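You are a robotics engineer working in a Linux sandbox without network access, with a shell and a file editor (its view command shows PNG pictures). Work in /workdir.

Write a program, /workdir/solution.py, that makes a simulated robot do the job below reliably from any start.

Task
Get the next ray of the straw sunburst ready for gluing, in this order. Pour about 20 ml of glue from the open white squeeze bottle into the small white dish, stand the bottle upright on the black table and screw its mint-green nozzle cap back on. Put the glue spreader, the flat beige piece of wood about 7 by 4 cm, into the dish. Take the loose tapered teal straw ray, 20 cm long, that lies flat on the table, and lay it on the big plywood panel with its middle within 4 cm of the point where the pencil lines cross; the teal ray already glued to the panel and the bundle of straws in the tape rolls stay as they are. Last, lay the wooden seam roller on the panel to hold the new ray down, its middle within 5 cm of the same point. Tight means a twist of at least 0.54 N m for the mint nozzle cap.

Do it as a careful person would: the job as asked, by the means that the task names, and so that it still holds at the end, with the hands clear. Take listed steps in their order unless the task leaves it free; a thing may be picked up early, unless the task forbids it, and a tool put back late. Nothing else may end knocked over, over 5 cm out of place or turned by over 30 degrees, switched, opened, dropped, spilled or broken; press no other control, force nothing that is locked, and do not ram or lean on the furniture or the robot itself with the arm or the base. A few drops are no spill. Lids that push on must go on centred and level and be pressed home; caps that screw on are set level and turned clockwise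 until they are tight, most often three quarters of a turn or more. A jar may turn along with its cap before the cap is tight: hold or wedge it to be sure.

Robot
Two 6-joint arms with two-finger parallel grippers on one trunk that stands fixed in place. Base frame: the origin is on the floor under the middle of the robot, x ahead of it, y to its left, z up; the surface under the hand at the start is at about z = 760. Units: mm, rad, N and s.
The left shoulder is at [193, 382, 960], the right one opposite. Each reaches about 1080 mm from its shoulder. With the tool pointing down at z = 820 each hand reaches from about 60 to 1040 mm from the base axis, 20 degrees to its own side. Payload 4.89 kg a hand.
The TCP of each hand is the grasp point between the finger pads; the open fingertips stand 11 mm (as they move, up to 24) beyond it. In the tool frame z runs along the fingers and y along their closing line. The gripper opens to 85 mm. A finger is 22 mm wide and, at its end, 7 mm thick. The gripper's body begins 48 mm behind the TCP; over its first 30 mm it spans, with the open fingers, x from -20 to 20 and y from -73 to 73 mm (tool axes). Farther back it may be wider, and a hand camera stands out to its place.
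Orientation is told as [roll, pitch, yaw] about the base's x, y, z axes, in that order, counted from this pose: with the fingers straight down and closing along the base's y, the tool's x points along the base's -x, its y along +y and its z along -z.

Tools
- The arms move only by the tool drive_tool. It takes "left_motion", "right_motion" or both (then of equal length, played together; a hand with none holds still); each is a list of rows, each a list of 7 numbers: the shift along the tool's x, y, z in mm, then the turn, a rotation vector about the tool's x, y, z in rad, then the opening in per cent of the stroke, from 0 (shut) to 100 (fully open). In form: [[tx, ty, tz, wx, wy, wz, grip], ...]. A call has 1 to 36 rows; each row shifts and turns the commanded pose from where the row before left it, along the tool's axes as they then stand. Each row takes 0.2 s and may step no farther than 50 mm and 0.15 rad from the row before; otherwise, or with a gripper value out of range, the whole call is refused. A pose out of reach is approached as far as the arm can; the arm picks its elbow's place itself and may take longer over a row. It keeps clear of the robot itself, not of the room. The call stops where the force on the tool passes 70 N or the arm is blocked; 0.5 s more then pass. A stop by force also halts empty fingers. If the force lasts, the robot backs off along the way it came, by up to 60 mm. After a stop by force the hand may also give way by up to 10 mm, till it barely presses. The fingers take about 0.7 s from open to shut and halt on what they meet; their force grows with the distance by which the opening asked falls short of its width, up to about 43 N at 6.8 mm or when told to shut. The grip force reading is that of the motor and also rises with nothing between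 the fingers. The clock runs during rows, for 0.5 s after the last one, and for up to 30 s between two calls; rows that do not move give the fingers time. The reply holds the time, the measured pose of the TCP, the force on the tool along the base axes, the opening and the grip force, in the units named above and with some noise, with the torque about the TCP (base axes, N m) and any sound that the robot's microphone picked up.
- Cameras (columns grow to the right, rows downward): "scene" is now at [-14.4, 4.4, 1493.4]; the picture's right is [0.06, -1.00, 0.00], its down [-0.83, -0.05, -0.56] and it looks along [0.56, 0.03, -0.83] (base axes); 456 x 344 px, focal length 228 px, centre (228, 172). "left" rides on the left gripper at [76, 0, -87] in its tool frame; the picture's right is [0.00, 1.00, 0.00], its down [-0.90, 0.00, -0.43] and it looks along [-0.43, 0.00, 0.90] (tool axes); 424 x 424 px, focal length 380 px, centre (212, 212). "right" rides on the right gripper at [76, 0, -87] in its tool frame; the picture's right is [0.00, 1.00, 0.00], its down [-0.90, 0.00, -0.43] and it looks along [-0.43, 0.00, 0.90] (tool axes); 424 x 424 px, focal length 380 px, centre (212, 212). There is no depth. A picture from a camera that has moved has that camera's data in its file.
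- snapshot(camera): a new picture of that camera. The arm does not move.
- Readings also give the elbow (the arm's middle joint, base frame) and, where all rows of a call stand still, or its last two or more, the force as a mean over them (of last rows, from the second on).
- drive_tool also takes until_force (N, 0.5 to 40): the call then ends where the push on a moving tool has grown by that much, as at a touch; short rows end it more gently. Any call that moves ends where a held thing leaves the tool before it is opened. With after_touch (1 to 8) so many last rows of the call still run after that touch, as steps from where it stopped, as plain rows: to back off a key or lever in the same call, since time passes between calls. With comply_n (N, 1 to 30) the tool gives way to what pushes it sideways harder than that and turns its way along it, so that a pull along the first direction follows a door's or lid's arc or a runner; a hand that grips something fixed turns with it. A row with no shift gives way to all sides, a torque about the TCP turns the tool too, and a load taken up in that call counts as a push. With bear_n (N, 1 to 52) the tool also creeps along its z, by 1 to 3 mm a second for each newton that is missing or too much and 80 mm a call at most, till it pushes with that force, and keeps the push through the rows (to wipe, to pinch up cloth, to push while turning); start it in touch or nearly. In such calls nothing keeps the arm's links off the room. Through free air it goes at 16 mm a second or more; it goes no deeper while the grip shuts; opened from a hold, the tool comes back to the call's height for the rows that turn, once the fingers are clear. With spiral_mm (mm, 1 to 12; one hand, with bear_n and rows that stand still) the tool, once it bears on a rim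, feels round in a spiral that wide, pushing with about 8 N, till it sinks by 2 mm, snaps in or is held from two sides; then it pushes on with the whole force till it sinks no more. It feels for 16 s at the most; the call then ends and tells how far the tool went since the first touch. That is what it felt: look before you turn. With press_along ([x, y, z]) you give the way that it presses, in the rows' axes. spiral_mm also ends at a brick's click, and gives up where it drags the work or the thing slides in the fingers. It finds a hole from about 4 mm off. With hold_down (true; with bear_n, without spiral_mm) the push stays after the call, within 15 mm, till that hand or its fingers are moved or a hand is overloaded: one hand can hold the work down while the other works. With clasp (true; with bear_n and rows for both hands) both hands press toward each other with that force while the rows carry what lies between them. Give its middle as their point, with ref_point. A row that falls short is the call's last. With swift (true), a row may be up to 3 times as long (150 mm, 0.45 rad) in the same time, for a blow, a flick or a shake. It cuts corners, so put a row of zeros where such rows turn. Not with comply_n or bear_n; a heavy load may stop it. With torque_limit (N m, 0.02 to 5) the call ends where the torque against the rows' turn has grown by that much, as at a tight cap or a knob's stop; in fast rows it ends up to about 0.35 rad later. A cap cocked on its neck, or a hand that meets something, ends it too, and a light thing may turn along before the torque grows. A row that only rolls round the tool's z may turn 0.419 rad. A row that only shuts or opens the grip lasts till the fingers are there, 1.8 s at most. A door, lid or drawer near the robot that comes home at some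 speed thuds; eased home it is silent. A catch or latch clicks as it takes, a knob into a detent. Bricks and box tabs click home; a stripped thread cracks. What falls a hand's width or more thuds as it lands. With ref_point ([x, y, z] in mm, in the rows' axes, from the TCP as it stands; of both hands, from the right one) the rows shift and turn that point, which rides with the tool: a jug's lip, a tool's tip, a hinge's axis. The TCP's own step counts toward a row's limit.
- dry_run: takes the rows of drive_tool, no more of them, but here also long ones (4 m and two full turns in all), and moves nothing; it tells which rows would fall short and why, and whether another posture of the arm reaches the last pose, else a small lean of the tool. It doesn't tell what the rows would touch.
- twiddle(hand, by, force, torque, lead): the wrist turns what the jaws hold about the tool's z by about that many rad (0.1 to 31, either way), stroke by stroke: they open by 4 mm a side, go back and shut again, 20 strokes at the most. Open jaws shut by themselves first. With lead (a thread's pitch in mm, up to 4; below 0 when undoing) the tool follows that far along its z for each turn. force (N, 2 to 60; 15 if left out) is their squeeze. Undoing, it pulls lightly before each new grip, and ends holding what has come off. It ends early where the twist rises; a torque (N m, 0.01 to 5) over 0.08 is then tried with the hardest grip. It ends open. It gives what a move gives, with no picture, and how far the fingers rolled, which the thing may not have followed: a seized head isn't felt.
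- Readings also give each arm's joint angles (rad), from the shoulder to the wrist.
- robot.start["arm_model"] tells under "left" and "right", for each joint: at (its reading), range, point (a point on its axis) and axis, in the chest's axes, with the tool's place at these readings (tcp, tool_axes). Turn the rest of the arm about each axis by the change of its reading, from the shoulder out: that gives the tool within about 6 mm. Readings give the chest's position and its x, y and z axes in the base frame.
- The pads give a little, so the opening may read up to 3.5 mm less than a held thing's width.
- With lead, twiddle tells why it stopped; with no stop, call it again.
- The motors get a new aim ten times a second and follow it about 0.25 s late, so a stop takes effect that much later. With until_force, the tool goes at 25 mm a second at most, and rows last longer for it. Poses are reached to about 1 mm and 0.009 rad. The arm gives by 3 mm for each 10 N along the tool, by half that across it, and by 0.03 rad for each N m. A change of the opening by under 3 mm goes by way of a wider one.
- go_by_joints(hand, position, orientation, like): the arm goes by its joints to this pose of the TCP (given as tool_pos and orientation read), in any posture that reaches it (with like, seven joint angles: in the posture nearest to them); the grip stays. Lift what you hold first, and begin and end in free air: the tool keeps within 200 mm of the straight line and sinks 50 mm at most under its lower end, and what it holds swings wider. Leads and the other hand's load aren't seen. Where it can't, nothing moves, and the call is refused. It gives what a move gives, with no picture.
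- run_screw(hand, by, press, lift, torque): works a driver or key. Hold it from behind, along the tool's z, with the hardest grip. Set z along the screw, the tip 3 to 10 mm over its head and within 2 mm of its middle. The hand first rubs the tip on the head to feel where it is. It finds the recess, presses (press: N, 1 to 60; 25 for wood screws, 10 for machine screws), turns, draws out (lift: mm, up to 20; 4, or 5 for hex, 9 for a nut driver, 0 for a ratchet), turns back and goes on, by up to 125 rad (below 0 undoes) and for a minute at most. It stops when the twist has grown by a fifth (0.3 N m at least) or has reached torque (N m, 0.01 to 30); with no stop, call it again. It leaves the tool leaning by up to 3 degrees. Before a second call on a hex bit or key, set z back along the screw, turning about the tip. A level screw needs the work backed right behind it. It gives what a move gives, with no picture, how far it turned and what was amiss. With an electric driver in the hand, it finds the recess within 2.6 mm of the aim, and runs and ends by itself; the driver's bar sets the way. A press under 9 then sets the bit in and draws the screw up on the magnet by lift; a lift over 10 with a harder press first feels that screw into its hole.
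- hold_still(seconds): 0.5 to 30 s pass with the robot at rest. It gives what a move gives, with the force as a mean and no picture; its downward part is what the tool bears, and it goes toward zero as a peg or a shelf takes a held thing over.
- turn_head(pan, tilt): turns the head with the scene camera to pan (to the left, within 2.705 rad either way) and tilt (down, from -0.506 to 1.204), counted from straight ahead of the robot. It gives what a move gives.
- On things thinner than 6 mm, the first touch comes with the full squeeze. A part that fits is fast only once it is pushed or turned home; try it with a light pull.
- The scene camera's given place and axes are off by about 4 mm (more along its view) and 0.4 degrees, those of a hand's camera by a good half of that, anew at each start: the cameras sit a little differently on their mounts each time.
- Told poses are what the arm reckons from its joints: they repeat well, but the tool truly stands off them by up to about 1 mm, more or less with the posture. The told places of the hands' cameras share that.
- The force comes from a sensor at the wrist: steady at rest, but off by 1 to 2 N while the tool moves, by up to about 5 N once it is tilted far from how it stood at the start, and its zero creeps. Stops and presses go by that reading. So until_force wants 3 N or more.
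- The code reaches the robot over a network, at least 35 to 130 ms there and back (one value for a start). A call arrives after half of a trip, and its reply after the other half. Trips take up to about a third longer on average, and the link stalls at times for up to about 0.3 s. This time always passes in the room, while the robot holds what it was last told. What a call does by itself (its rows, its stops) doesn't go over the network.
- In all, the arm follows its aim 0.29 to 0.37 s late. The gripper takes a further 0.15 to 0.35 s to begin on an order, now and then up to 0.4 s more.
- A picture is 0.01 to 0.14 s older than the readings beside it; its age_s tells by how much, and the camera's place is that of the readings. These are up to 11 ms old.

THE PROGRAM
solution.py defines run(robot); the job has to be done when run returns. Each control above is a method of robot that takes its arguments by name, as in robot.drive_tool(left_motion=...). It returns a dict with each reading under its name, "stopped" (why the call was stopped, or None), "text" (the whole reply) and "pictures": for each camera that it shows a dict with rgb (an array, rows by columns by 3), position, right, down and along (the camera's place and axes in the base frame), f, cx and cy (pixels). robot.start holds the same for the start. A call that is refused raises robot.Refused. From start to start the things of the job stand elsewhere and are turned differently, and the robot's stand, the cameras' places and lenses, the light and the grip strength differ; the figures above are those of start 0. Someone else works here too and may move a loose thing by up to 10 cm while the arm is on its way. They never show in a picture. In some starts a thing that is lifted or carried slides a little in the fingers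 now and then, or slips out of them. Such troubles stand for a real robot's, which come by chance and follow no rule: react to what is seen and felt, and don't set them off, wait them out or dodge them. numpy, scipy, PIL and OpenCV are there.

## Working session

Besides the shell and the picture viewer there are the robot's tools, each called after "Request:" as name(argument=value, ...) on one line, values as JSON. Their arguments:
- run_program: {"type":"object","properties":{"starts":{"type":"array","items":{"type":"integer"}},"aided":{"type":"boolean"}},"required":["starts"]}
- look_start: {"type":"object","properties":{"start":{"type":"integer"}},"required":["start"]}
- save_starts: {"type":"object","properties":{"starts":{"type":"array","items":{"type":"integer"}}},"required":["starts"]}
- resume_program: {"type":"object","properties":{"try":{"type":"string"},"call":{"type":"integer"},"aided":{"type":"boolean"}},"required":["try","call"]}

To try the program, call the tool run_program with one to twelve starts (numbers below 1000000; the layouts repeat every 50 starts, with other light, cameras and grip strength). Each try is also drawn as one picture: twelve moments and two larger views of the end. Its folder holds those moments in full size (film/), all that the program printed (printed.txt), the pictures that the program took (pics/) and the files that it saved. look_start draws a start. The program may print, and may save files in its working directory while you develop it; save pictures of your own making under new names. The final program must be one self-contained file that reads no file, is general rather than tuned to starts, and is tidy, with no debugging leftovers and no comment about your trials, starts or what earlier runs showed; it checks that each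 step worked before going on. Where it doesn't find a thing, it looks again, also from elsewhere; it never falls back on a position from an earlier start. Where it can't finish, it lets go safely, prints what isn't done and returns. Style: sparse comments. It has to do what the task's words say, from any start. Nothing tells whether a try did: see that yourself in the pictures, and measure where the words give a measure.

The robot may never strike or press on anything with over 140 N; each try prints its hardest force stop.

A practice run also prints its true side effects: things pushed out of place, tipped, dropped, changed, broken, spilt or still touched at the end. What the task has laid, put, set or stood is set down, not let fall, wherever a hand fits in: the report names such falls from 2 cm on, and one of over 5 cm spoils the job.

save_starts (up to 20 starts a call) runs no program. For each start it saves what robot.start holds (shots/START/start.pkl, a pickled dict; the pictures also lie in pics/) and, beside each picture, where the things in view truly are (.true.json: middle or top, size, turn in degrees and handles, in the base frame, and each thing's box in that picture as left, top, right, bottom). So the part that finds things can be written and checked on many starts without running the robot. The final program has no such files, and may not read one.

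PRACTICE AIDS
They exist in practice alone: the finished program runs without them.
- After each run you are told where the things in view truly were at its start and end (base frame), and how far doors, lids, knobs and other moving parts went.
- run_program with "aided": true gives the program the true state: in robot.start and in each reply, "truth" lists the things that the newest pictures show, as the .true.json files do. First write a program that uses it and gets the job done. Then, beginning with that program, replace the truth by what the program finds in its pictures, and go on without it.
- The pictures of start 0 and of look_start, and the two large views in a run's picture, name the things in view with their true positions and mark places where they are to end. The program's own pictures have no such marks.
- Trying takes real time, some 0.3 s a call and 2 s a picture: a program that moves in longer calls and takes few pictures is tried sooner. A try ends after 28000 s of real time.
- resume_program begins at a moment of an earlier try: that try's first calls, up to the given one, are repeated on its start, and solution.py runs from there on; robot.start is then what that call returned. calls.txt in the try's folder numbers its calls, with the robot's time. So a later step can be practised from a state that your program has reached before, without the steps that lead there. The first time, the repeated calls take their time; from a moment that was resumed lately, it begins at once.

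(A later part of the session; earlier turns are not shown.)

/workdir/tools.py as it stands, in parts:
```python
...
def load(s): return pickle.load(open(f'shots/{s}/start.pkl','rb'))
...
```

Request:
run_program(starts=[311,315,317,318,323,328,330,332])

```text
start 311: the program ran to its end; ended at 444 s after 247 calls; force stops 0; side effects: none; picture: runs/036_start311/film.png
truly, at the start (base frame, mm): white glue bottle middle [434.0, 507.0, 833.0], turned -77.0 degrees; white glue dish middle [670.0, 600.0, 774.0], turned 90.0 degrees; black work table top [710.0, 200.0, 760.0], turned 90.0 degrees; veneer glue spreader middle [771.0, 574.0, 762.0], turned 32.0 degrees; cut teal ray middle [550.0, -130.0, 760.0], its own corners [[650.0, -134.0, 760.0], [450.0, -121.0, 760.0], [450.0, -130.0, 760.0], [650.0, -135.0, 760.0]], 100% lying open; pencilled plywood panel middle [649.0, 199.0, 765.0], turned 135.0 degrees; wooden seam roller middle [730.0, 9.0, 773.0], turned 135.0 degrees; masking tape roll middle [606.0, 440.0, 814.0], turned -70.0 degrees; veneer slip middle [534.0, -16.0, 760.0], turned 92.0 degrees; seam roller wheel middle [688.0, -42.0, 775.0], turned to -1.4 degrees (shut 0.0, open 360.0); masking tape roll middle [800.0, -110.0, 886.0], turned 70.0 degrees; straw sliver middle [604.0, 439.0, 787.0], its own corners [[624.0, 406.0, 760.0], [582.0, 468.0, 817.0], [585.0, 470.0, 817.0], [627.0, 408.0, 760.0]], 100% lying open; masking tape roll middle [606.0, 439.0, 778.0], turned 160.0 degrees; mint nozzle cap middle [460.0, 420.0, 786.0], turned 90.0 degrees; long teal straw middle [827.0, -100.0, 884.0], its own corners [[773.0, -92.0, 760.0], [894.0, -117.0, 1001.0], [894.0, -109.0, 1001.0], [773.0, -84.0, 761.0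]], 82% lying open; masking tape roll middle [801.0, -108.0, 850.0], turned -30.0 degrees
truly, at the end (base frame, mm): white glue bottle middle [453.0, 259.0, 833.0], turned -129.0 degrees; white glue dish middle [670.0, 600.0, 774.0], turned 90.0 degrees; black work table top [710.0, 200.0, 760.0], turned 90.0 degrees; veneer glue spreader middle [671.0, 600.0, 774.0], turned -5.0 degrees; cut teal ray middle [662.0, 186.0, 769.0], its own corners [[733.0, 256.0, 769.0], [588.0, 119.0, 770.0], [595.0, 113.0, 771.0], [734.0, 255.0, 769.0]], 100% lying open; pencilled plywood panel middle [649.0, 199.0, 765.0], turned 135.0 degrees; wooden seam roller middle [664.0, 182.0, 783.0], turned -46.0 degrees; mint nozzle cap middle [453.0, 259.0, 919.0], turned 6.0 degrees; seam roller wheel middle [707.0, 232.0, 784.0], turned to -0.2 degrees (shut 0.0, open 360.0); white straightedge middle [622.0, 330.0, 773.0], turned 90.0 degrees; masking tape roll middle [606.0, 440.0, 814.0], turned -70.0 degrees; masking tape roll middle [606.0, 439.0, 778.0], turned 160.0 degrees; masking tape roll middle [800.0, -110.0, 886.0], turned 70.0 degrees; long teal straw middle [827.0, -100.0, 884.0], its own corners [[773.0, -92.0, 760.0], [894.0, -117.0, 1001.0], [894.0, -109.0, 1001.0], [773.0, -84.0, 761.0]], 82% lying open; masking tape roll middle [801.0, -108.0, 850.0], turned -30.0 degrees; long teal straw middle [834.0, -113.0, 892.0], its own corners [[764.0, -101.0, 760.0], [922.0, -137.0, 1011.0], [924.0, -129.0, 1011.0], [766.0, -93.0, 760.0]], 93% lying open
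truly, parts that move: seam roller wheel turns from 0 (shut) to 360 (open) degrees: -1.4 at the start, -1.4 to -0.2 on the way, -0.2 at the end; press platen slides from 0 (shut) to 58 (open) mm: 0 at the start, 0 to 0 on the way, 0 at the end; press hand wheel turns from 0 (shut) to 2088 (open) degrees: 0 at the start, 0 to 0 on the way, 0 at the end
All done.

start 315: the program ran to its end; ended at 449 s after 245 calls; force stops 0; side effects: none; picture: runs/036_start315/film.png
truly, at the start (base frame, mm): white glue bottle middle [514.0, 524.0, 833.0], turned -99.0 degrees; white glue dish middle [781.0, 599.0, 774.0], turned -152.0 degrees; black work table top [760.0, 200.0, 760.0], turned 90.0 degrees; veneer glue spreader middle [810.0, 480.0, 762.0], turned 90.0 degrees; cut teal ray middle [600.0, -130.0, 760.0], its own corners [[700.0, -134.0, 760.0], [500.0, -121.0, 760.0], [500.0, -130.0, 760.0], [700.0, -135.0, 760.0]], 100% lying open; pencilled plywood panel middle [699.0, 199.0, 765.0], turned 135.0 degrees; wooden seam roller middle [780.0, 9.0, 773.0], turned 135.0 degrees; masking tape roll middle [656.0, 440.0, 814.0], turned -70.0 degrees; mint nozzle cap middle [510.0, 420.0, 786.0], turned 90.0 degrees; straw sliver middle [654.0, 439.0, 787.0], its own corners [[674.0, 406.0, 760.0], [632.0, 468.0, 817.0], [635.0, 470.0, 817.0], [677.0, 408.0, 760.0]], 100% lying open; masking tape roll middle [656.0, 439.0, 778.0], turned 160.0 degrees; straw sliver middle [675.0, 446.0, 761.0], its own corners [[687.0, 424.0, 760.0], [669.0, 470.0, 760.0], [664.0, 468.0, 760.0], [681.0, 422.0, 760.0]], 100% lying open; white straightedge middle [672.0, 330.0, 773.0], turned 90.0 degrees; red glue brush middle [570.0, 675.0, 764.0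], turned 6.0 degrees; veneer slip middle [584.0, -16.0, 760.0], turned 92.0 degrees; seam roller wheel middle [738.0, -42.0, 775.0], turned to -1.4 degrees (shut 0.0, open 360.0)
truly, at the end (base frame, mm): white glue bottle middle [501.0, 261.0, 833.0], turned -116.0 degrees; white glue dish middle [781.0, 599.0, 774.0], turned -152.0 degrees; black work table top [760.0, 200.0, 760.0], turned 90.0 degrees; veneer glue spreader middle [781.0, 600.0, 776.0], turned 0.0 degrees; cut teal ray middle [703.0, 193.0, 769.0], its own corners [[759.0, 276.0, 770.0], [643.0, 113.0, 769.0], [651.0, 108.0, 769.0], [760.0, 275.0, 770.0]], 100% lying open; pencilled plywood panel middle [699.0, 199.0, 765.0], turned 135.0 degrees; wooden seam roller middle [711.0, 190.0, 783.0], turned -35.0 degrees; mint nozzle cap middle [501.0, 261.0, 919.0], turned 13.0 degrees; seam roller wheel middle [744.0, 248.0, 784.0], turned to -0.8 degrees (shut 0.0, open 360.0); white straightedge middle [672.0, 330.0, 773.0], turned 90.0 degrees; masking tape roll middle [656.0, 440.0, 814.0], turned -70.0 degrees; masking tape roll middle [656.0, 439.0, 778.0], turned 160.0 degrees; masking tape roll middle [850.0, -110.0, 886.0], turned 70.0 degrees; long teal straw middle [877.0, -100.0, 884.0], its own corners [[823.0, -92.0, 760.0], [944.0, -117.0, 1001.0], [944.0, -109.0, 1001.0], [823.0, -84.0, 761.0]], 82% lying open; masking tape roll middle [851.0, -108.0, 850.0], turned -30.0 degrees; long teal straw middle [884.0, -113.0, 892.0], its own corners [[814.0, -101.0, 760.0], [972.0, -137.0, 1011.0], [974.0, -129.0, 1011.0], [816.0, -93.0, 760.0]], 93% lying open
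truly, parts that move: seam roller wheel turns from 0 (shut) to 360 (open) degrees: -1.4 at the start, -1.4 to -0.8 on the way, -0.8 at the end; press hand wheel turns from 0 (shut) to 2088 (open) degrees: 0 at the start, 0 to 0 on the way, 0 at the end; press platen slides from 0 (shut) to 58 (open) mm: 0 at the start, 0 to 0 on the way, 0 at the end
All done.

start 317: the program ran to its end; ended at 465 s after 261 calls; force stops 0; side effects: none; picture: runs/036_start317/film.png
truly, at the start (base frame, mm): white glue bottle middle [531.0, 623.0, 833.0], turned 4.0 degrees; white glue dish middle [764.0, 646.0, 774.0], turned 158.0 degrees; black work table top [760.0, 250.0, 760.0], turned 90.0 degrees; veneer glue spreader middle [803.0, 530.0, 762.0], turned 123.0 degrees; cut teal ray middle [600.0, -80.0, 760.0], its own corners [[700.0, -84.0, 760.0], [500.0, -71.0, 760.0], [500.0, -80.0, 760.0], [700.0, -85.0, 760.0]], 100% lying open; pencilled plywood panel middle [699.0, 249.0, 765.0], turned 135.0 degrees; wooden seam roller middle [780.0, 59.0, 773.0], turned 135.0 degrees; mint nozzle cap middle [510.0, 470.0, 786.0], turned 90.0 degrees; veneer slip middle [584.0, 34.0, 760.0], turned 92.0 degrees; masking tape roll middle [656.0, 490.0, 814.0], turned -70.0 degrees; straw sliver middle [654.0, 489.0, 787.0], its own corners [[674.0, 456.0, 760.0], [632.0, 518.0, 817.0], [635.0, 520.0, 817.0], [677.0, 458.0, 760.0]], 100% lying open; masking tape roll middle [656.0, 489.0, 778.0], turned 160.0 degrees; white straightedge middle [672.0, 380.0, 773.0], turned 90.0 degrees; seam roller wheel middle [738.0, 8.0, 775.0], turned to -1.4 degrees (shut 0.0, open 360.0); straw sliver middle [675.0, 496.0, 761.0], its own corners [[687.0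, 474.0, 760.0], [669.0, 520.0, 760.0], [664.0, 518.0, 760.0], [681.0, 472.0, 760.0]], 100% lying open
truly, at the end (base frame, mm): white glue bottle middle [502.0, 312.0, 833.0], turned -32.0 degrees; white glue dish middle [764.0, 646.0, 774.0], turned 158.0 degrees; black work table top [760.0, 250.0, 760.0], turned 90.0 degrees; veneer glue spreader middle [764.0, 647.0, 776.0], turned 0.0 degrees; cut teal ray middle [720.0, 231.0, 769.0], its own corners [[792.0, 300.0, 769.0], [652.0, 157.0, 769.0], [646.0, 164.0, 769.0], [791.0, 301.0, 769.0]], 100% lying open; pencilled plywood panel middle [699.0, 249.0, 765.0], turned 135.0 degrees; wooden seam roller middle [716.0, 233.0, 783.0], turned 133.0 degrees; mint nozzle cap middle [502.0, 312.0, 919.0], turned 23.0 degrees; seam roller wheel middle [671.0, 183.0, 784.0], turned to 0.8 degrees (shut 0.0, open 360.0); white straightedge middle [672.0, 380.0, 773.0], turned 90.0 degrees; masking tape roll middle [656.0, 490.0, 814.0], turned -70.0 degrees; masking tape roll middle [656.0, 489.0, 778.0], turned 160.0 degrees; masking tape roll middle [850.0, -60.0, 886.0], turned 70.0 degrees; long teal straw middle [877.0, -50.0, 884.0], its own corners [[823.0, -42.0, 760.0], [944.0, -67.0, 1001.0], [944.0, -59.0, 1001.0], [823.0, -34.0, 761.0]], 82% lying open; masking tape roll middle [851.0, -58.0, 850.0], turned -30.0 degrees; long teal straw middle [884.0, -63.0, 892.0], its own corners [[814.0, -51.0, 760.0], [972.0, -87.0, 1011.0], [974.0, -79.0, 1011.0], [816.0, -43.0, 760.0]], 93% lying open
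truly, parts that move: seam roller wheel turns from 0 (shut) to 360 (open) degrees: -1.4 at the start, -2.1 to 0.8 on the way, 0.8 at the end; press platen slides from 0 (shut) to 58 (open) mm: 0 at the start, 0 to 0 on the way, 0 at the end; press hand wheel turns from 0 (shut) to 2088 (open) degrees: 0 at the start, 0 to 0 on the way, 0 at the end
All done.

start 318: the program ran to its end; ended at 489 s after 275 calls; force stops 0; side effects: none; picture: runs/036_start318/film.png
truly, at the start (base frame, mm): white glue bottle middle [594.0, 616.0, 833.0], turned -99.0 degrees; white glue dish middle [756.0, 684.0, 774.0], turned -178.0 degrees; black work table top [760.0, 250.0, 760.0], turned 90.0 degrees; veneer glue spreader middle [858.0, 612.0, 762.0], turned 88.0 degrees; cut teal ray middle [600.0, -80.0, 760.0], its own corners [[700.0, -84.0, 760.0], [500.0, -71.0, 760.0], [500.0, -80.0, 760.0], [700.0, -85.0, 760.0]], 100% lying open; pencilled plywood panel middle [699.0, 249.0, 765.0], turned 135.0 degrees; wooden seam roller middle [780.0, 59.0, 773.0], turned 135.0 degrees; veneer slip middle [584.0, 34.0, 760.0], turned 92.0 degrees; seam roller wheel middle [738.0, 8.0, 775.0], turned to -1.4 degrees (shut 0.0, open 360.0); mint nozzle cap middle [510.0, 470.0, 786.0], turned 90.0 degrees; masking tape roll middle [850.0, -60.0, 886.0], turned 70.0 degrees; masking tape roll middle [656.0, 490.0, 814.0], turned -70.0 degrees; masking tape roll middle [851.0, -58.0, 850.0], turned -30.0 degrees; long teal straw middle [884.0, -63.0, 892.0], its own corners [[814.0, -51.0, 760.0], [972.0, -87.0, 1011.0], [974.0, -79.0, 1011.0], [816.0, -43.0, 760.0]], 93% lying open; long teal straw middle [875.0, -82.0, 889.0], its own corners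 [[814.0, -70.0, 761.0], [949.0, -109.0, 1008.0], [952.0, -101.0, 1008.0], [817.0, -62.0, 760.0]], 91% lying open; long teal straw middle [891.0, -75.0, 896.0], its own corners [[813.0, -60.0, 760.0], [997.0, -107.0, 1009.0], [1000.0, -99.0, 1009.0], [815.0, -52.0, 760.0]], 100% lying open
truly, at the end (base frame, mm): white glue bottle middle [504.0, 315.0, 833.0], turned 155.0 degrees; white glue dish middle [756.0, 684.0, 774.0], turned -178.0 degrees; black work table top [760.0, 250.0, 760.0], turned 90.0 degrees; veneer glue spreader middle [756.0, 685.0, 775.0], turned 1.0 degrees; cut teal ray middle [703.0, 245.0, 769.0], its own corners [[761.0, 327.0, 769.0], [641.0, 167.0, 769.0], [649.0, 162.0, 769.0], [762.0, 326.0, 769.0]], 100% lying open; pencilled plywood panel middle [699.0, 249.0, 765.0], turned 135.0 degrees; wooden seam roller middle [700.0, 253.0, 783.0], turned 145.0 degrees; mint nozzle cap middle [504.0, 315.0, 919.0], turned 2.0 degrees; seam roller wheel middle [666.0, 195.0, 784.0], turned to -0.7 degrees (shut 0.0, open 360.0); white straightedge middle [672.0, 380.0, 773.0], turned 90.0 degrees; masking tape roll middle [656.0, 490.0, 814.0], turned -70.0 degrees; masking tape roll middle [656.0, 489.0, 778.0], turned 160.0 degrees; masking tape roll middle [850.0, -60.0, 886.0], turned 70.0 degrees; long teal straw middle [877.0, -50.0, 884.0], its own corners [[823.0, -42.0, 760.0], [944.0, -67.0, 1001.0], [944.0, -59.0, 1001.0], [823.0, -34.0, 761.0]], 82% lying open; masking tape roll middle [851.0, -58.0, 850.0], turned -30.0 degrees; long teal straw middle [884.0, -63.0, 892.0], its own corners [[814.0, -51.0, 760.0], [972.0, -87.0, 1011.0], [974.0, -79.0, 1011.0], [816.0, -43.0, 760.0]], 93% lying open
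truly, parts that move: seam roller wheel turns from 0 (shut) to 360 (open) degrees: -1.4 at the start, -2.3 to -0.7 on the way, -0.7 at the end; press hand wheel turns from 0 (shut) to 2088 (open) degrees: 0 at the start, 0 to 0 on the way, 0 at the end; press platen slides from 0 (shut) to 58 (open) mm: 0 at the start, 0 to 0 on the way, 0 at the end
All done.

start 323: the program ran to its end; ended at 567 s after 323 calls; force stops 0; side effects: none; picture: runs/036_start323/film.png
truly, at the start (base frame, mm): white glue bottle middle [535.0, 517.0, 833.0], turned -175.0 degrees; white glue dish middle [786.0, 551.0, 774.0], turned -39.0 degrees; black work table top [760.0, 150.0, 760.0], turned 90.0 degrees; veneer glue spreader middle [810.0, 430.0, 762.0], turned 90.0 degrees; cut teal ray middle [600.0, -180.0, 760.0], its own corners [[700.0, -184.0, 760.0], [500.0, -171.0, 760.0], [500.0, -180.0, 760.0], [700.0, -185.0, 760.0]], 100% lying open; pencilled plywood panel middle [699.0, 149.0, 765.0], turned 135.0 degrees; wooden seam roller middle [780.0, -41.0, 773.0], turned 135.0 degrees; masking tape roll middle [656.0, 390.0, 814.0], turned -70.0 degrees; mint nozzle cap middle [510.0, 370.0, 786.0], turned 90.0 degrees; press hand wheel middle [591.0, 885.0, 1016.0], turned to 0.0 degrees (shut 0.0, open 2088.0); red glue brush middle [570.0, 625.0, 764.0], turned 6.0 degrees; veneer slip middle [584.0, -66.0, 760.0], turned 92.0 degrees; straw sliver middle [654.0, 389.0, 787.0], its own corners [[674.0, 356.0, 760.0], [632.0, 418.0, 817.0], [635.0, 420.0, 817.0], [677.0, 358.0, 760.0]], 100% lying open; masking tape roll middle [656.0, 389.0, 778.0], turned 160.0 degrees; straw sliver middle [675.0, 396.0, 761.0], its own corners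 [[687.0, 374.0, 760.0], [669.0, 420.0, 760.0], [664.0, 418.0, 760.0], [681.0, 372.0, 760.0]], 100% lying open
truly, at the end (base frame, mm): white glue bottle middle [501.0, 203.0, 833.0], turned 108.0 degrees; white glue dish middle [778.0, 559.0, 774.0], turned -53.0 degrees; black work table top [760.0, 150.0, 760.0], turned 90.0 degrees; veneer glue spreader middle [778.0, 559.0, 775.0], turned 0.0 degrees; cut teal ray middle [701.0, 141.0, 769.0], its own corners [[756.0, 225.0, 769.0], [651.0, 55.0, 769.0], [643.0, 60.0, 769.0], [755.0, 226.0, 769.0]], 100% lying open; pencilled plywood panel middle [699.0, 149.0, 765.0], turned 135.0 degrees; wooden seam roller middle [709.0, 135.0, 783.0], turned -33.0 degrees; mint nozzle cap middle [501.0, 203.0, 919.0], turned -6.0 degrees; seam roller wheel middle [739.0, 194.0, 784.0], turned to -1.7 degrees (shut 0.0, open 360.0); white straightedge middle [672.0, 280.0, 773.0], turned 90.0 degrees; masking tape roll middle [656.0, 390.0, 814.0], turned -70.0 degrees; masking tape roll middle [656.0, 389.0, 778.0], turned 160.0 degrees; masking tape roll middle [850.0, -160.0, 886.0], turned 70.0 degrees; long teal straw middle [877.0, -150.0, 884.0], its own corners [[823.0, -142.0, 760.0], [944.0, -167.0, 1001.0], [944.0, -159.0, 1001.0], [823.0, -134.0, 761.0]], 82% lying open; masking tape roll middle [851.0, -158.0, 850.0], turned -30.0 degrees; long teal straw middle [884.0, -163.0, 892.0], its own corners [[814.0, -151.0, 760.0], [972.0, -187.0, 1011.0], [974.0, -179.0, 1011.0], [816.0, -143.0, 760.0]], 93% lying open
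truly, parts that move: press hand wheel turns from 0 (shut) to 2088 (open) degrees: 0 at the start, 0 to 0 on the way, 0 at the end; press platen slides from 0 (shut) to 58 (open) mm: 0 at the start, 0 to 0 on the way, 0 at the end; seam roller wheel turns from 0 (shut) to 360 (open) degrees: -1.4 at the start, -1.7 to -1.4 on the way, -1.7 at the end
Trouble: the left hand did not get through: stopped in row 15 (left hand): the held thing left the tool; the commanded pose is now the measured one.
All done.

start 328: the program ran to its end; ended at 339 s after 130 calls; force stops 0; side effects: saucer was pushed out of place; sponge was pushed out of place; picture: runs/036_start328/film.png
truly, at the start (base frame, mm): white glue bottle middle [601.0, 649.0, 833.0], turned 0.0 degrees; white glue dish middle [787.0, 649.0, 774.0], turned -174.0 degrees; black work table top [810.0, 250.0, 760.0], turned 90.0 degrees; veneer glue spreader middle [823.0, 536.0, 762.0], turned 131.0 degrees; cut teal ray middle [650.0, -80.0, 760.0], its own corners [[750.0, -84.0, 760.0], [550.0, -71.0, 760.0], [550.0, -80.0, 760.0], [750.0, -85.0, 760.0]], 100% lying open; pencilled plywood panel middle [749.0, 249.0, 765.0], turned 135.0 degrees; wooden seam roller middle [830.0, 59.0, 773.0], turned 135.0 degrees; press hand wheel middle [641.0, 985.0, 1016.0], turned to 0.0 degrees (shut 0.0, open 2088.0); veneer slip middle [634.0, 34.0, 760.0], turned 92.0 degrees
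truly, at the end (base frame, mm): white glue bottle middle [604.0, 652.0, 833.0], turned 5.0 degrees; white glue dish middle [957.0, 635.0, 774.0], turned 168.0 degrees; black work table top [810.0, 250.0, 760.0], turned 90.0 degrees; veneer glue spreader middle [823.0, 536.0, 762.0], turned 131.0 degrees; cut teal ray middle [650.0, -80.0, 760.0], its own corners [[750.0, -84.0, 760.0], [550.0, -71.0, 760.0], [550.0, -80.0, 760.0], [750.0, -85.0, 760.0]], 100% lying open; pencilled plywood panel middle [749.0, 249.0, 765.0], turned 135.0 degrees; wooden seam roller middle [830.0, 59.0, 773.0], turned 135.0 degrees; mint nozzle cap middle [560.0, 470.0, 786.0], turned 90.0 degrees
truly, parts that move: press hand wheel turns from 0 (shut) to 2088 (open) degrees: 0 at the start, 0 to 0 on the way, 0 at the end; press platen slides from 0 (shut) to 58 (open) mm: 0 at the start, 0 to 0 on the way, 0 at the end; seam roller wheel turns from 0 (shut) to 360 (open) degrees: -1.4 at the start, -1.4 to -1.4 on the way, -1.4 at the end
Trouble: the left hand did not get through: stopped in row 16 (left hand): the arm was blocked (forearm on something outside); the commanded pose is now the measured one.
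Trouble: there is no way to pour.
Trouble: there is no way to pour.
Trouble: there is no way to pour.
Not done: pour the glue and stand the bottle; screw the cap on; put the spreader in the dish; lay the ray; lay the roller on the ray.

start 330: the program ran to its end; ended at 439 s after 249 calls; force stops 0; side effects: none; picture: runs/036_start330/film.png
truly, at the start (base frame, mm): white glue bottle middle [487.0, 502.0, 833.0], turned -97.0 degrees; white glue dish middle [743.0, 546.0, 774.0], turned -152.0 degrees; black work table top [710.0, 150.0, 760.0], turned 90.0 degrees; veneer glue spreader middle [936.0, 402.0, 762.0], turned 127.0 degrees; cut teal ray middle [550.0, -180.0, 760.0], its own corners [[650.0, -184.0, 760.0], [450.0, -171.0, 760.0], [450.0, -180.0, 760.0], [650.0, -185.0, 760.0]], 100% lying open; pencilled plywood panel middle [649.0, 149.0, 765.0], turned 135.0 degrees; wooden seam roller middle [730.0, -41.0, 773.0], turned 135.0 degrees; veneer slip middle [534.0, -66.0, 760.0], turned 92.0 degrees; mint nozzle cap middle [460.0, 370.0, 786.0], turned 90.0 degrees; masking tape roll middle [606.0, 390.0, 814.0], turned -70.0 degrees; straw sliver middle [604.0, 389.0, 787.0], its own corners [[624.0, 356.0, 760.0], [582.0, 418.0, 817.0], [585.0, 420.0, 817.0], [627.0, 358.0, 760.0]], 100% lying open; red glue brush middle [520.0, 625.0, 764.0], turned 6.0 degrees; seam roller wheel middle [688.0, -92.0, 775.0], turned to -1.4 degrees (shut 0.0, open 360.0); masking tape roll middle [606.0, 389.0, 778.0], turned 160.0 degrees; press hand wheel middle [541.0, 885.0, 1016.0], turned to 0.0 degrees (shut 0.0, open 2088.0); masking tape roll middle [800.0, -160.0, 886.0], turned 70.0 degrees
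truly, at the end (base frame, mm): white glue bottle middle [448.0, 213.0, 833.0], turned -157.0 degrees; white glue dish middle [743.0, 546.0, 774.0], turned -152.0 degrees; black work table top [710.0, 150.0, 760.0], turned 90.0 degrees; veneer glue spreader middle [744.0, 546.0, 776.0], turned 0.0 degrees; cut teal ray middle [658.0, 143.0, 769.0], its own corners [[717.0, 224.0, 769.0], [604.0, 59.0, 769.0], [597.0, 65.0, 769.0], [716.0, 225.0, 769.0]], 100% lying open; pencilled plywood panel middle [649.0, 149.0, 765.0], turned 135.0 degrees; wooden seam roller middle [665.0, 139.0, 783.0], turned -35.0 degrees; mint nozzle cap middle [448.0, 213.0, 919.0], turned -9.0 degrees; seam roller wheel middle [698.0, 198.0, 784.0], turned to -0.5 degrees (shut 0.0, open 360.0); white straightedge middle [622.0, 280.0, 773.0], turned 90.0 degrees; masking tape roll middle [606.0, 390.0, 814.0], turned -70.0 degrees; masking tape roll middle [606.0, 389.0, 778.0], turned 160.0 degrees; masking tape roll middle [800.0, -160.0, 886.0], turned 70.0 degrees; long teal straw middle [827.0, -150.0, 884.0], its own corners [[773.0, -142.0, 760.0], [894.0, -167.0, 1001.0], [894.0, -159.0, 1001.0], [773.0, -134.0, 761.0]], 82% lying open; masking tape roll middle [801.0, -158.0, 850.0], turned -30.0 degrees; long teal straw middle [834.0, -163.0, 892.0], its own corners [[764.0, -151.0, 760.0], [922.0, -187.0, 1011.0], [924.0, -179.0, 1011.0], [766.0, -143.0, 760.0]], 93% lying open
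truly, parts that move: seam roller wheel turns from 0 (shut) to 360 (open) degrees: -1.4 at the start, -1.8 to -0.4 on the way, -0.5 at the end; press hand wheel turns from 0 (shut) to 2088 (open) degrees: 0 at the start, 0 to 0 on the way, 0 at the end; press platen slides from 0 (shut) to 58 (open) mm: 0 at the start, 0 to 0 on the way, 0 at the end
All done.

start 332: the program ran to its end; ended at 447 s after 258 calls; force stops 0; side effects: none; picture: runs/036_start332/film.png
truly, at the start (base frame, mm): white glue bottle middle [541.0, 525.0, 833.0], turned 179.0 degrees; white glue dish middle [727.0, 528.0, 774.0], turned -75.0 degrees; black work table top [810.0, 150.0, 760.0], turned 90.0 degrees; veneer glue spreader middle [894.0, 452.0, 762.0], turned 83.0 degrees; cut teal ray middle [650.0, -180.0, 760.0], its own corners [[750.0, -184.0, 760.0], [550.0, -171.0, 760.0], [550.0, -180.0, 760.0], [750.0, -185.0, 760.0]], 100% lying open; pencilled plywood panel middle [749.0, 149.0, 765.0], turned 135.0 degrees; wooden seam roller middle [830.0, -41.0, 773.0], turned 135.0 degrees; mint nozzle cap middle [560.0, 370.0, 786.0], turned 90.0 degrees; red glue brush middle [620.0, 625.0, 764.0], turned 6.0 degrees; veneer slip middle [634.0, -66.0, 760.0], turned 92.0 degrees; masking tape roll middle [706.0, 390.0, 814.0], turned -70.0 degrees; masking tape roll middle [706.0, 389.0, 778.0], turned 160.0 degrees
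truly, at the end (base frame, mm): white glue bottle middle [551.0, 208.0, 833.0], turned 95.0 degrees; white glue dish middle [727.0, 528.0, 774.0], turned -75.0 degrees; black work table top [810.0, 150.0, 760.0], turned 90.0 degrees; veneer glue spreader middle [727.0, 528.0, 776.0], turned 0.0 degrees; cut teal ray middle [759.0, 142.0, 769.0], its own corners [[820.0, 221.0, 769.0], [693.0, 67.0, 769.0], [700.0, 61.0, 769.0], [821.0, 220.0, 769.0]], 100% lying open; pencilled plywood panel middle [749.0, 149.0, 765.0], turned 135.0 degrees; wooden seam roller middle [760.0, 133.0, 783.0], turned -39.0 degrees; mint nozzle cap middle [551.0, 208.0, 919.0], turned -13.0 degrees; seam roller wheel middle [797.0, 188.0, 784.0], turned to -1.5 degrees (shut 0.0, open 360.0); white straightedge middle [722.0, 280.0, 773.0], turned 90.0 degrees; masking tape roll middle [706.0, 390.0, 814.0], turned -70.0 degrees; masking tape roll middle [706.0, 389.0, 778.0], turned 160.0 degrees; masking tape roll middle [900.0, -160.0, 886.0], turned 70.0 degrees; long teal straw middle [927.0, -150.0, 884.0], its own corners [[873.0, -142.0, 760.0], [994.0, -167.0, 1001.0], [994.0, -159.0, 1001.0], [873.0, -134.0, 761.0]], 82% lying open; masking tape roll middle [901.0, -158.0, 850.0], turned -30.0 degrees; long teal straw middle [934.0, -163.0, 892.0], its own corners [[864.0, -151.0, 760.0], [1022.0, -187.0, 1011.0], [1024.0, -179.0, 1011.0], [866.0, -143.0, 760.0]], 93% lying open
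truly, parts that move: press platen slides from 0 (shut) to 58 (open) mm: 0 at the start, 0 to 0 on the way, 0 at the end; press hand wheel turns from 0 (shut) to 2088 (open) degrees: 0 at the start, 0 to 0 on the way, 0 at the end; seam roller wheel turns from 0 (shut) to 360 (open) degrees: -1.4 at the start, -1.8 to -1.4 on the way, -1.5 at the end
All done.
```

```bash
cd /workdir; cut -c1-170 runs/036_start328/calls.txt | sed -n 1,75p
```

```text
1 1.4 s drive_tool
2 1.4 s snapshot
3 4.1 s drive_tool
4 4.2 s snapshot
5 9.8 s drive_tool
6 9.8 s snapshot
7 14.8 s drive_tool
8 14.9 s snapshot
9 17.1 s drive_tool
10 17.2 s snapshot
11 20.4 s drive_tool
12 20.5 s snapshot
13 51.9 s drive_tool
14 53.7 s drive_tool
15 57.1 s drive_tool
16 60.3 s drive_tool
17 61.8 s drive_tool
18 62.8 s drive_tool
19 64.2 s drive_tool
20 66.1 s drive_tool
21 71.1 s drive_tool
22 75.3 s drive_tool
23 75.4 s snapshot
24 78.0 s drive_tool
25 78.1 s snapshot
26 78.4 s dry_run
27 85.8 s drive_tool
28 85.9 s snapshot
29 93.3 s drive_tool
30 95.6 s drive_tool
31 97.6 s drive_tool
32 105.6 s drive_tool
33 107.2 s drive_tool
34 107.3 s snapshot
35 110.7 s drive_tool
36 114.4 s drive_tool
37 114.5 s snapshot
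38 114.6 s snapshot
39 118.4 s drive_tool
40 119.5 s drive_tool
41 119.5 s snapshot
42 120.8 s drive_tool
43 120.9 s snapshot
44 124.2 s drive_tool
45 128.0 s drive_tool
46 128.1 s snapshot
47 128.2 s snapshot
48 132.0 s drive_tool
49 133.0 s drive_tool
50 133.1 s snapshot
51 134.5 s drive_tool
52 134.6 s snapshot
53 137.9 s drive_tool
54 141.7 s drive_tool
55 141.8 s snapshot
56 141.9 s snapshot
57 145.7 s drive_tool
58 146.7 s drive_tool
59 146.8 s snapshot
60 148.0 s drive_tool
61 148.1 s snapshot
62 153.0 s drive_tool
63 153.9 s drive_tool
64 155.3 s drive_tool
65 162.2 s drive_tool
66 165.5 s drive_tool
67 167.6 s drive_tool
68 169.0 s drive_tool
69 170.5 s drive_tool
70 172.7 s drive_tool
71 178.5 s drive_tool
72 180.9 s drive_tool
73 181.0 s snapshot
74 181.3 s dry_run
75 188.3 s drive_tool
```

View /workdir/runs/036_start328/film.png

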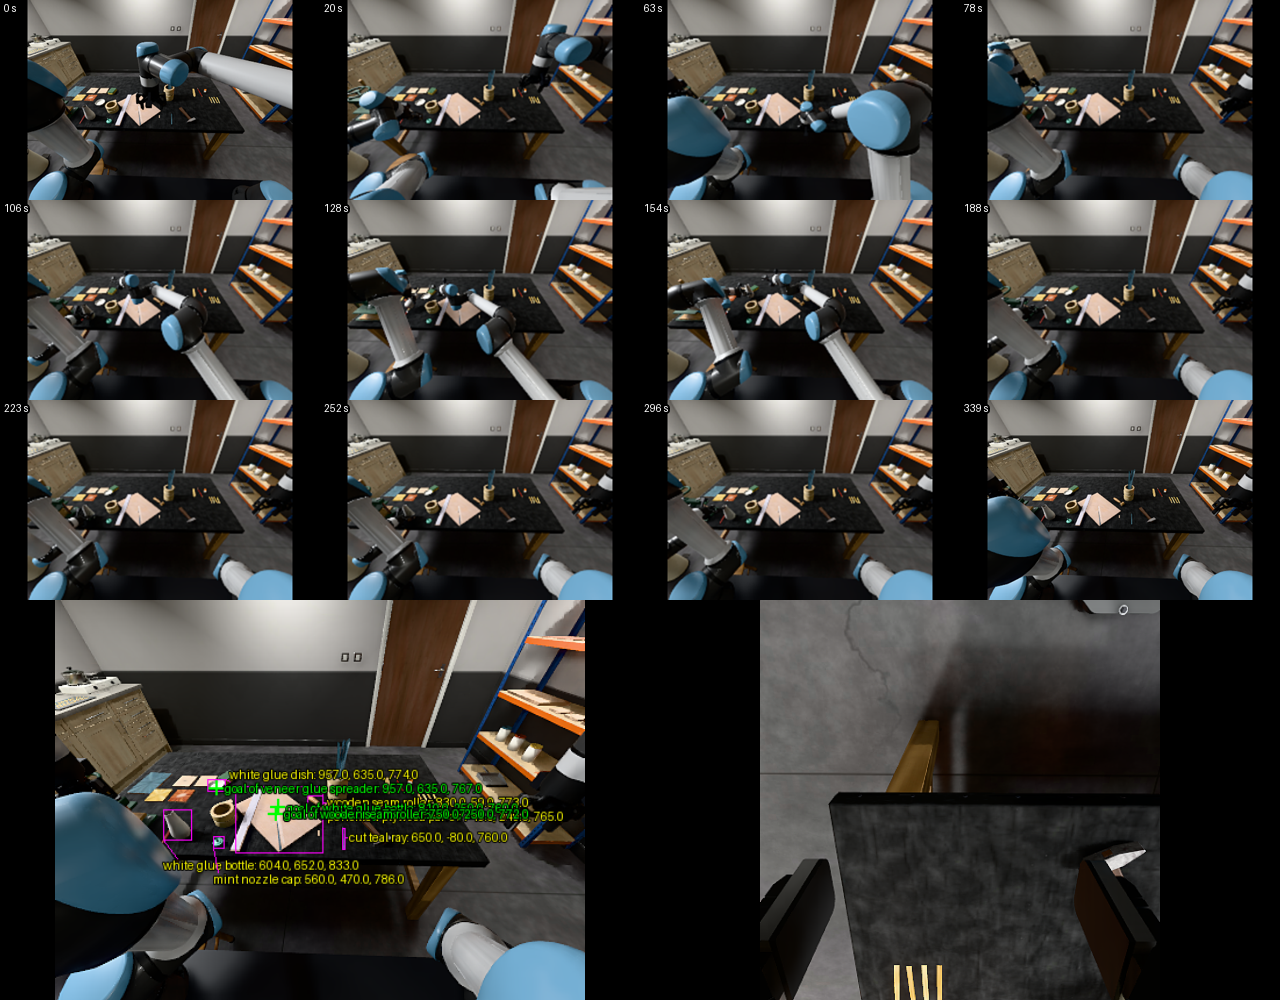

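```bash
cd /workdir && ls runs/036_start328/pics | grep png | tr '\n' ' '; python3 -c "
from PIL import Image,ImageDraw
import glob,json
fs=sorted(glob.glob('runs/036_start328/pics/*right.png'))[3:15]
im=Image.new('RGB',(318*4,318*3))
for i,f in enumerate(fs):
    p=Image.open(f).resize((318,318));ImageDraw.Draw(p).text((3,3),f[-13:],fill='red');im.paste(p,(318*(i%4),318*(i//4)))
    print(f[-13:],json.load(open(f[:-3]+'json'))['position'])
im.save('tmp.png')"
```

```text
000_left.png 000_right.png 000_scene.png 002_right.png 004_right.png 007_left.png 010_left.png 012_left.png 015_left.png 030_left.png 033_left.png 037_left.png 045_right.png 049_right.png 050_right.png 053_right.png 056_right.png 060_right.png 061_right.png 064_right.png 066_right.png 070_right.png 071_right.png 075_right.png 077_right.png 092_left.png 096_left.png 102_right.png 104_right.png 108_right.png 120_left.png 123_left.png 129_right.png 141_left.png 145_left.png 151_right.png 045_right.png [698.6, 332.7, 1065.5]
049_right.png [698.9, 332.4, 1065.5]
050_right.png [698.9, 332.4, 1065.5]
053_right.png [699.7, 333.7, 1065.4]
056_right.png [748.9, 328.8, 1065.8]
060_right.png [748.8, 328.8, 1066.0]
061_right.png [748.7, 328.7, 1066.0]
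064_right.png [749.7, 328.9, 1066.0]
066_right.png [783.3, 261.8, 1109.2]
070_right.png [783.3, 262.1, 1109.2]
071_right.png [783.3, 262.0, 1109.2]
075_right.png [782.3, 261.1, 1110.0]
```

View /workdir/tmp.png

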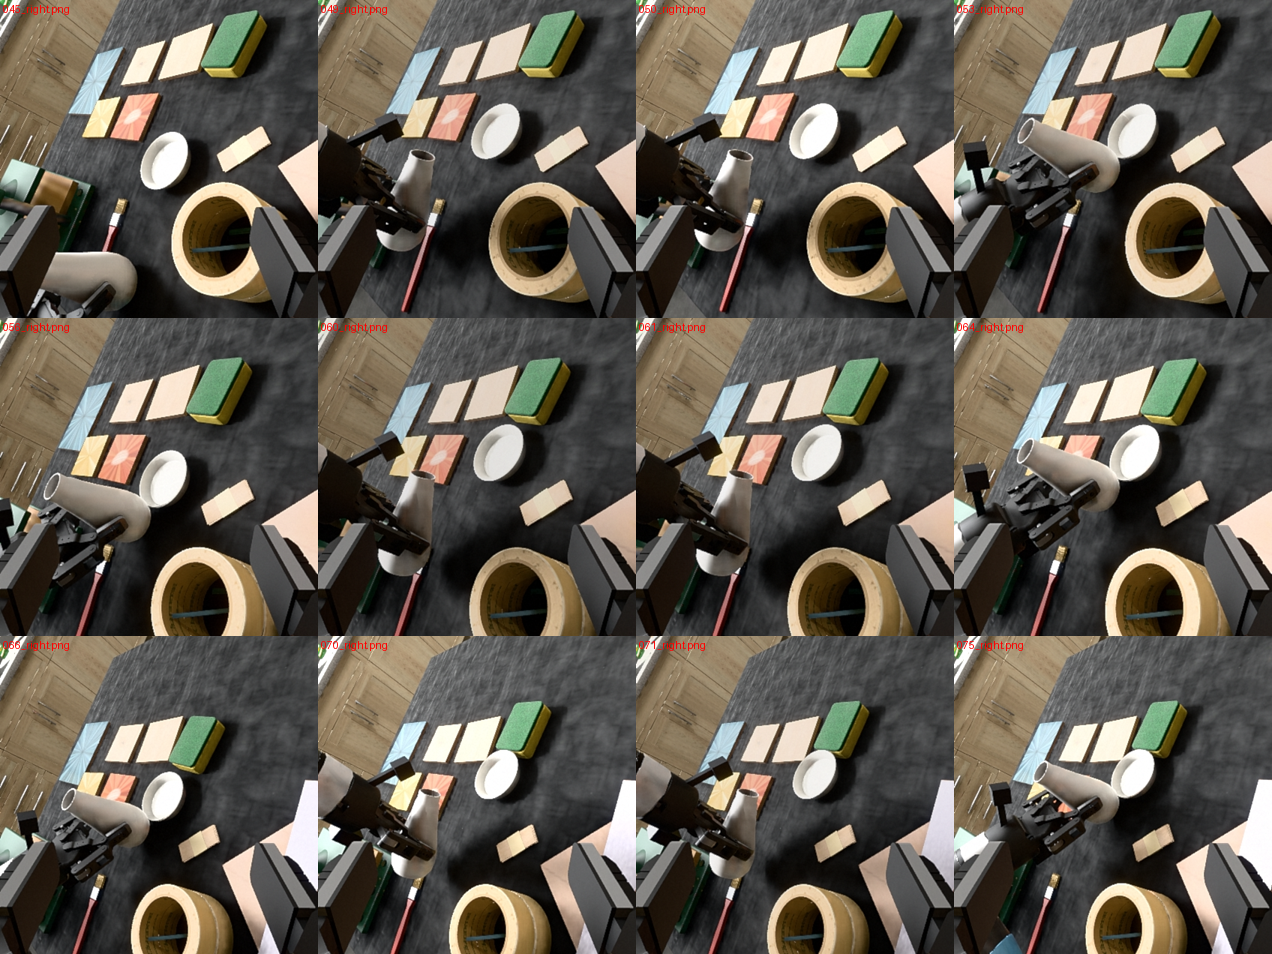

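```bash
cd /workdir && cat > t10.py <<'EOF'
def run(robot):
    import numpy as np
    s=robot.start
    print(s['text'][:1500])
    r=robot.hold_still(seconds=0.5)
    for t in r.get('truth',[]):
        if 'bottle' in t['name']: print(t)
    for c in ('left','scene'):
        r=robot.snapshot(camera=c)
        for t in r.get('truth',[]):
            if 'bottle' in t['name']: print(t)
EOF
cp t10.py solution.py; python3 -c "
from PIL import Image
im=Image.new('RGB',(424*3,424))
for i,f in enumerate(['033_left','037_left','053_right']): im.paste(Image.open('runs/036_start328/pics/%s.png'%f),(424*i,0))
im.save('tmp.png')"; cat runs/036_start328/pics/037_left.json
```

```text
{"position": [518.4, 660.8, 1045.7], "right": [-0.1138, -0.9935, 0.0058], "down": [-0.7994, 0.088, -0.5943], "along": [0.59, -0.0722, -0.8042], "f": 380.0, "cx": 212.0, "cy": 212.0, "age_s": 0.022}
```

Request:
resume_program(try="036_start328", call=31, aided=true)

```text
start 328: the program ran to its end; ended at 99 s after 3 calls; force stops 0; side effects: glue bottle is still touched; picture: runs/037_start328/film.png
truly, at the start (base frame, mm): white glue bottle middle [601.0, 649.0, 833.0], turned 0.0 degrees; white glue dish middle [787.0, 649.0, 774.0], turned -174.0 degrees; black work table top [810.0, 250.0, 760.0], turned 90.0 degrees; veneer glue spreader middle [823.0, 536.0, 762.0], turned 131.0 degrees; cut teal ray middle [650.0, -80.0, 760.0], its own corners [[750.0, -84.0, 760.0], [550.0, -71.0, 760.0], [550.0, -80.0, 760.0], [750.0, -85.0, 760.0]], 100% lying open; pencilled plywood panel middle [749.0, 249.0, 765.0], turned 135.0 degrees; wooden seam roller middle [830.0, 59.0, 773.0], turned 135.0 degrees; press hand wheel middle [641.0, 985.0, 1016.0], turned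 to 0.0 degrees (shut 0.0, open 2088.0); veneer slip middle [634.0, 34.0, 760.0], turned 92.0 degrees
truly, at the end (base frame, mm): white glue bottle middle [602.0, 651.0, 841.0], turned 3.0 degrees; white glue dish middle [787.0, 649.0, 774.0], turned -174.0 degrees; black work table top [810.0, 250.0, 760.0], turned 90.0 degrees; veneer glue spreader middle [823.0, 536.0, 762.0], turned 131.0 degrees; cut teal ray middle [650.0, -80.0, 760.0], its own corners [[750.0, -84.0, 760.0], [550.0, -71.0, 760.0], [550.0, -80.0, 760.0], [750.0, -85.0, 760.0]], 100% lying open; pencilled plywood panel middle [749.0, 249.0, 765.0], turned 135.0 degrees; wooden seam roller middle [830.0, 59.0, 773.0], turned 135.0 degrees; red glue brush middle [620.0, 725.0, 764.0], turned 6.0 degrees; mint nozzle cap middle [560.0, 470.0, 786.0], turned 90.0 degrees; masking tape roll middle [706.0, 490.0, 814.0], turned -70.0 degrees; masking tape roll middle [706.0, 489.0, 778.0], turned 160.0 degrees; white straightedge middle [722.0, 380.0, 773.0], turned 90.0 degrees; rust straw coaster middle [875.0, 800.0, 765.0], turned 88.0 degrees; press platen middle [635.0, 985.0, 858.0], slid to 0.0 (shut 0.0, open 58.0); press hand wheel middle [641.0, 985.0, 1016.0], turned to 0.0 degrees (shut 0.0, open 2088.0); golden straw coaster middle [875.0, 930.0, 765.0], turned 92.0 degrees
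truly, parts that move: press hand wheel turns from 0 (shut) to 2088 (open) degrees: 0 at the start, 0 to 0 on the way, 0 at the end; press platen slides from 0 (shut) to 58 (open) mm: 0 at the start, 0 to 0 on the way, 0 at the end; seam roller wheel turns from 0 (shut) to 360 (open) degrees: -1.4 at the start, -1.4 to -1.4 on the way, -1.4 at the end
time: 97.6
left_tool_pos: [597.7, 651.0, 830.4]
left_orientation: [-0.005, 1.082, 3.014]
left_wrist_force: [-3.9, 1.8, -1.8]
left_torque: [-0.08, -0.18, -0.13]
left_opening: 68.4
left_grip_force: 30.8
left_joint angles: [-0.997, 0.745, 0.0, 2.328, 3.759, 0.653, 2.368]
left_elbow: [222.0, 658.1, 1272.1]
right_tool_pos: [351.4, -479.8, 1140.7]
right_orientation: [0.0, 0.002, -0.002]
right_wrist_force: [-0.2, 0.1, -0.6]
right_torque: [-0.02, -0.02, 0.01]
right_opening: 0.0
right_grip_force: 25.9
right_joint angles: [-0.668, -0.548, 0.0, 1.965, 1.415, 1.573, -0.667]
right_elbow: [-108.8, -276.9, 1322.9]
left joints allow a turn about the tool's z of: [5.411, -0.698]
chest position: [-0.1, 0.2, 960.0]
chest axes: [[1.0, 0.0, 0.0], [0.0, 1.0, 0.0], [0.0, 0.0, 1.0]]
head pan, tilt: [0.026, 0.716]
{'name': 'white glue bottle', 'centre': [602.0, 651.0, 841.0], 'size': [71.0, 71.0, 146.0], 'yaw': 3.0, 'tilt': 1, 'foot_top_z': [767.0, 915.0]}
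{'name': 'white glue bottle', 'centre': [602.0, 651.0, 841.0], 'size': [71.0, 71.0, 146.0], 'yaw': 3.0, 'tilt': 1, 'foot_top_z': [767.0, 915.0]}
{'name': 'white glue bottle', 'centre': [602.0, 651.0, 841.0], 'size': [71.0, 71.0, 146.0], 'yaw': 3.0, 'tilt': 1, 'foot_top_z': [767.0, 915.0]}
```

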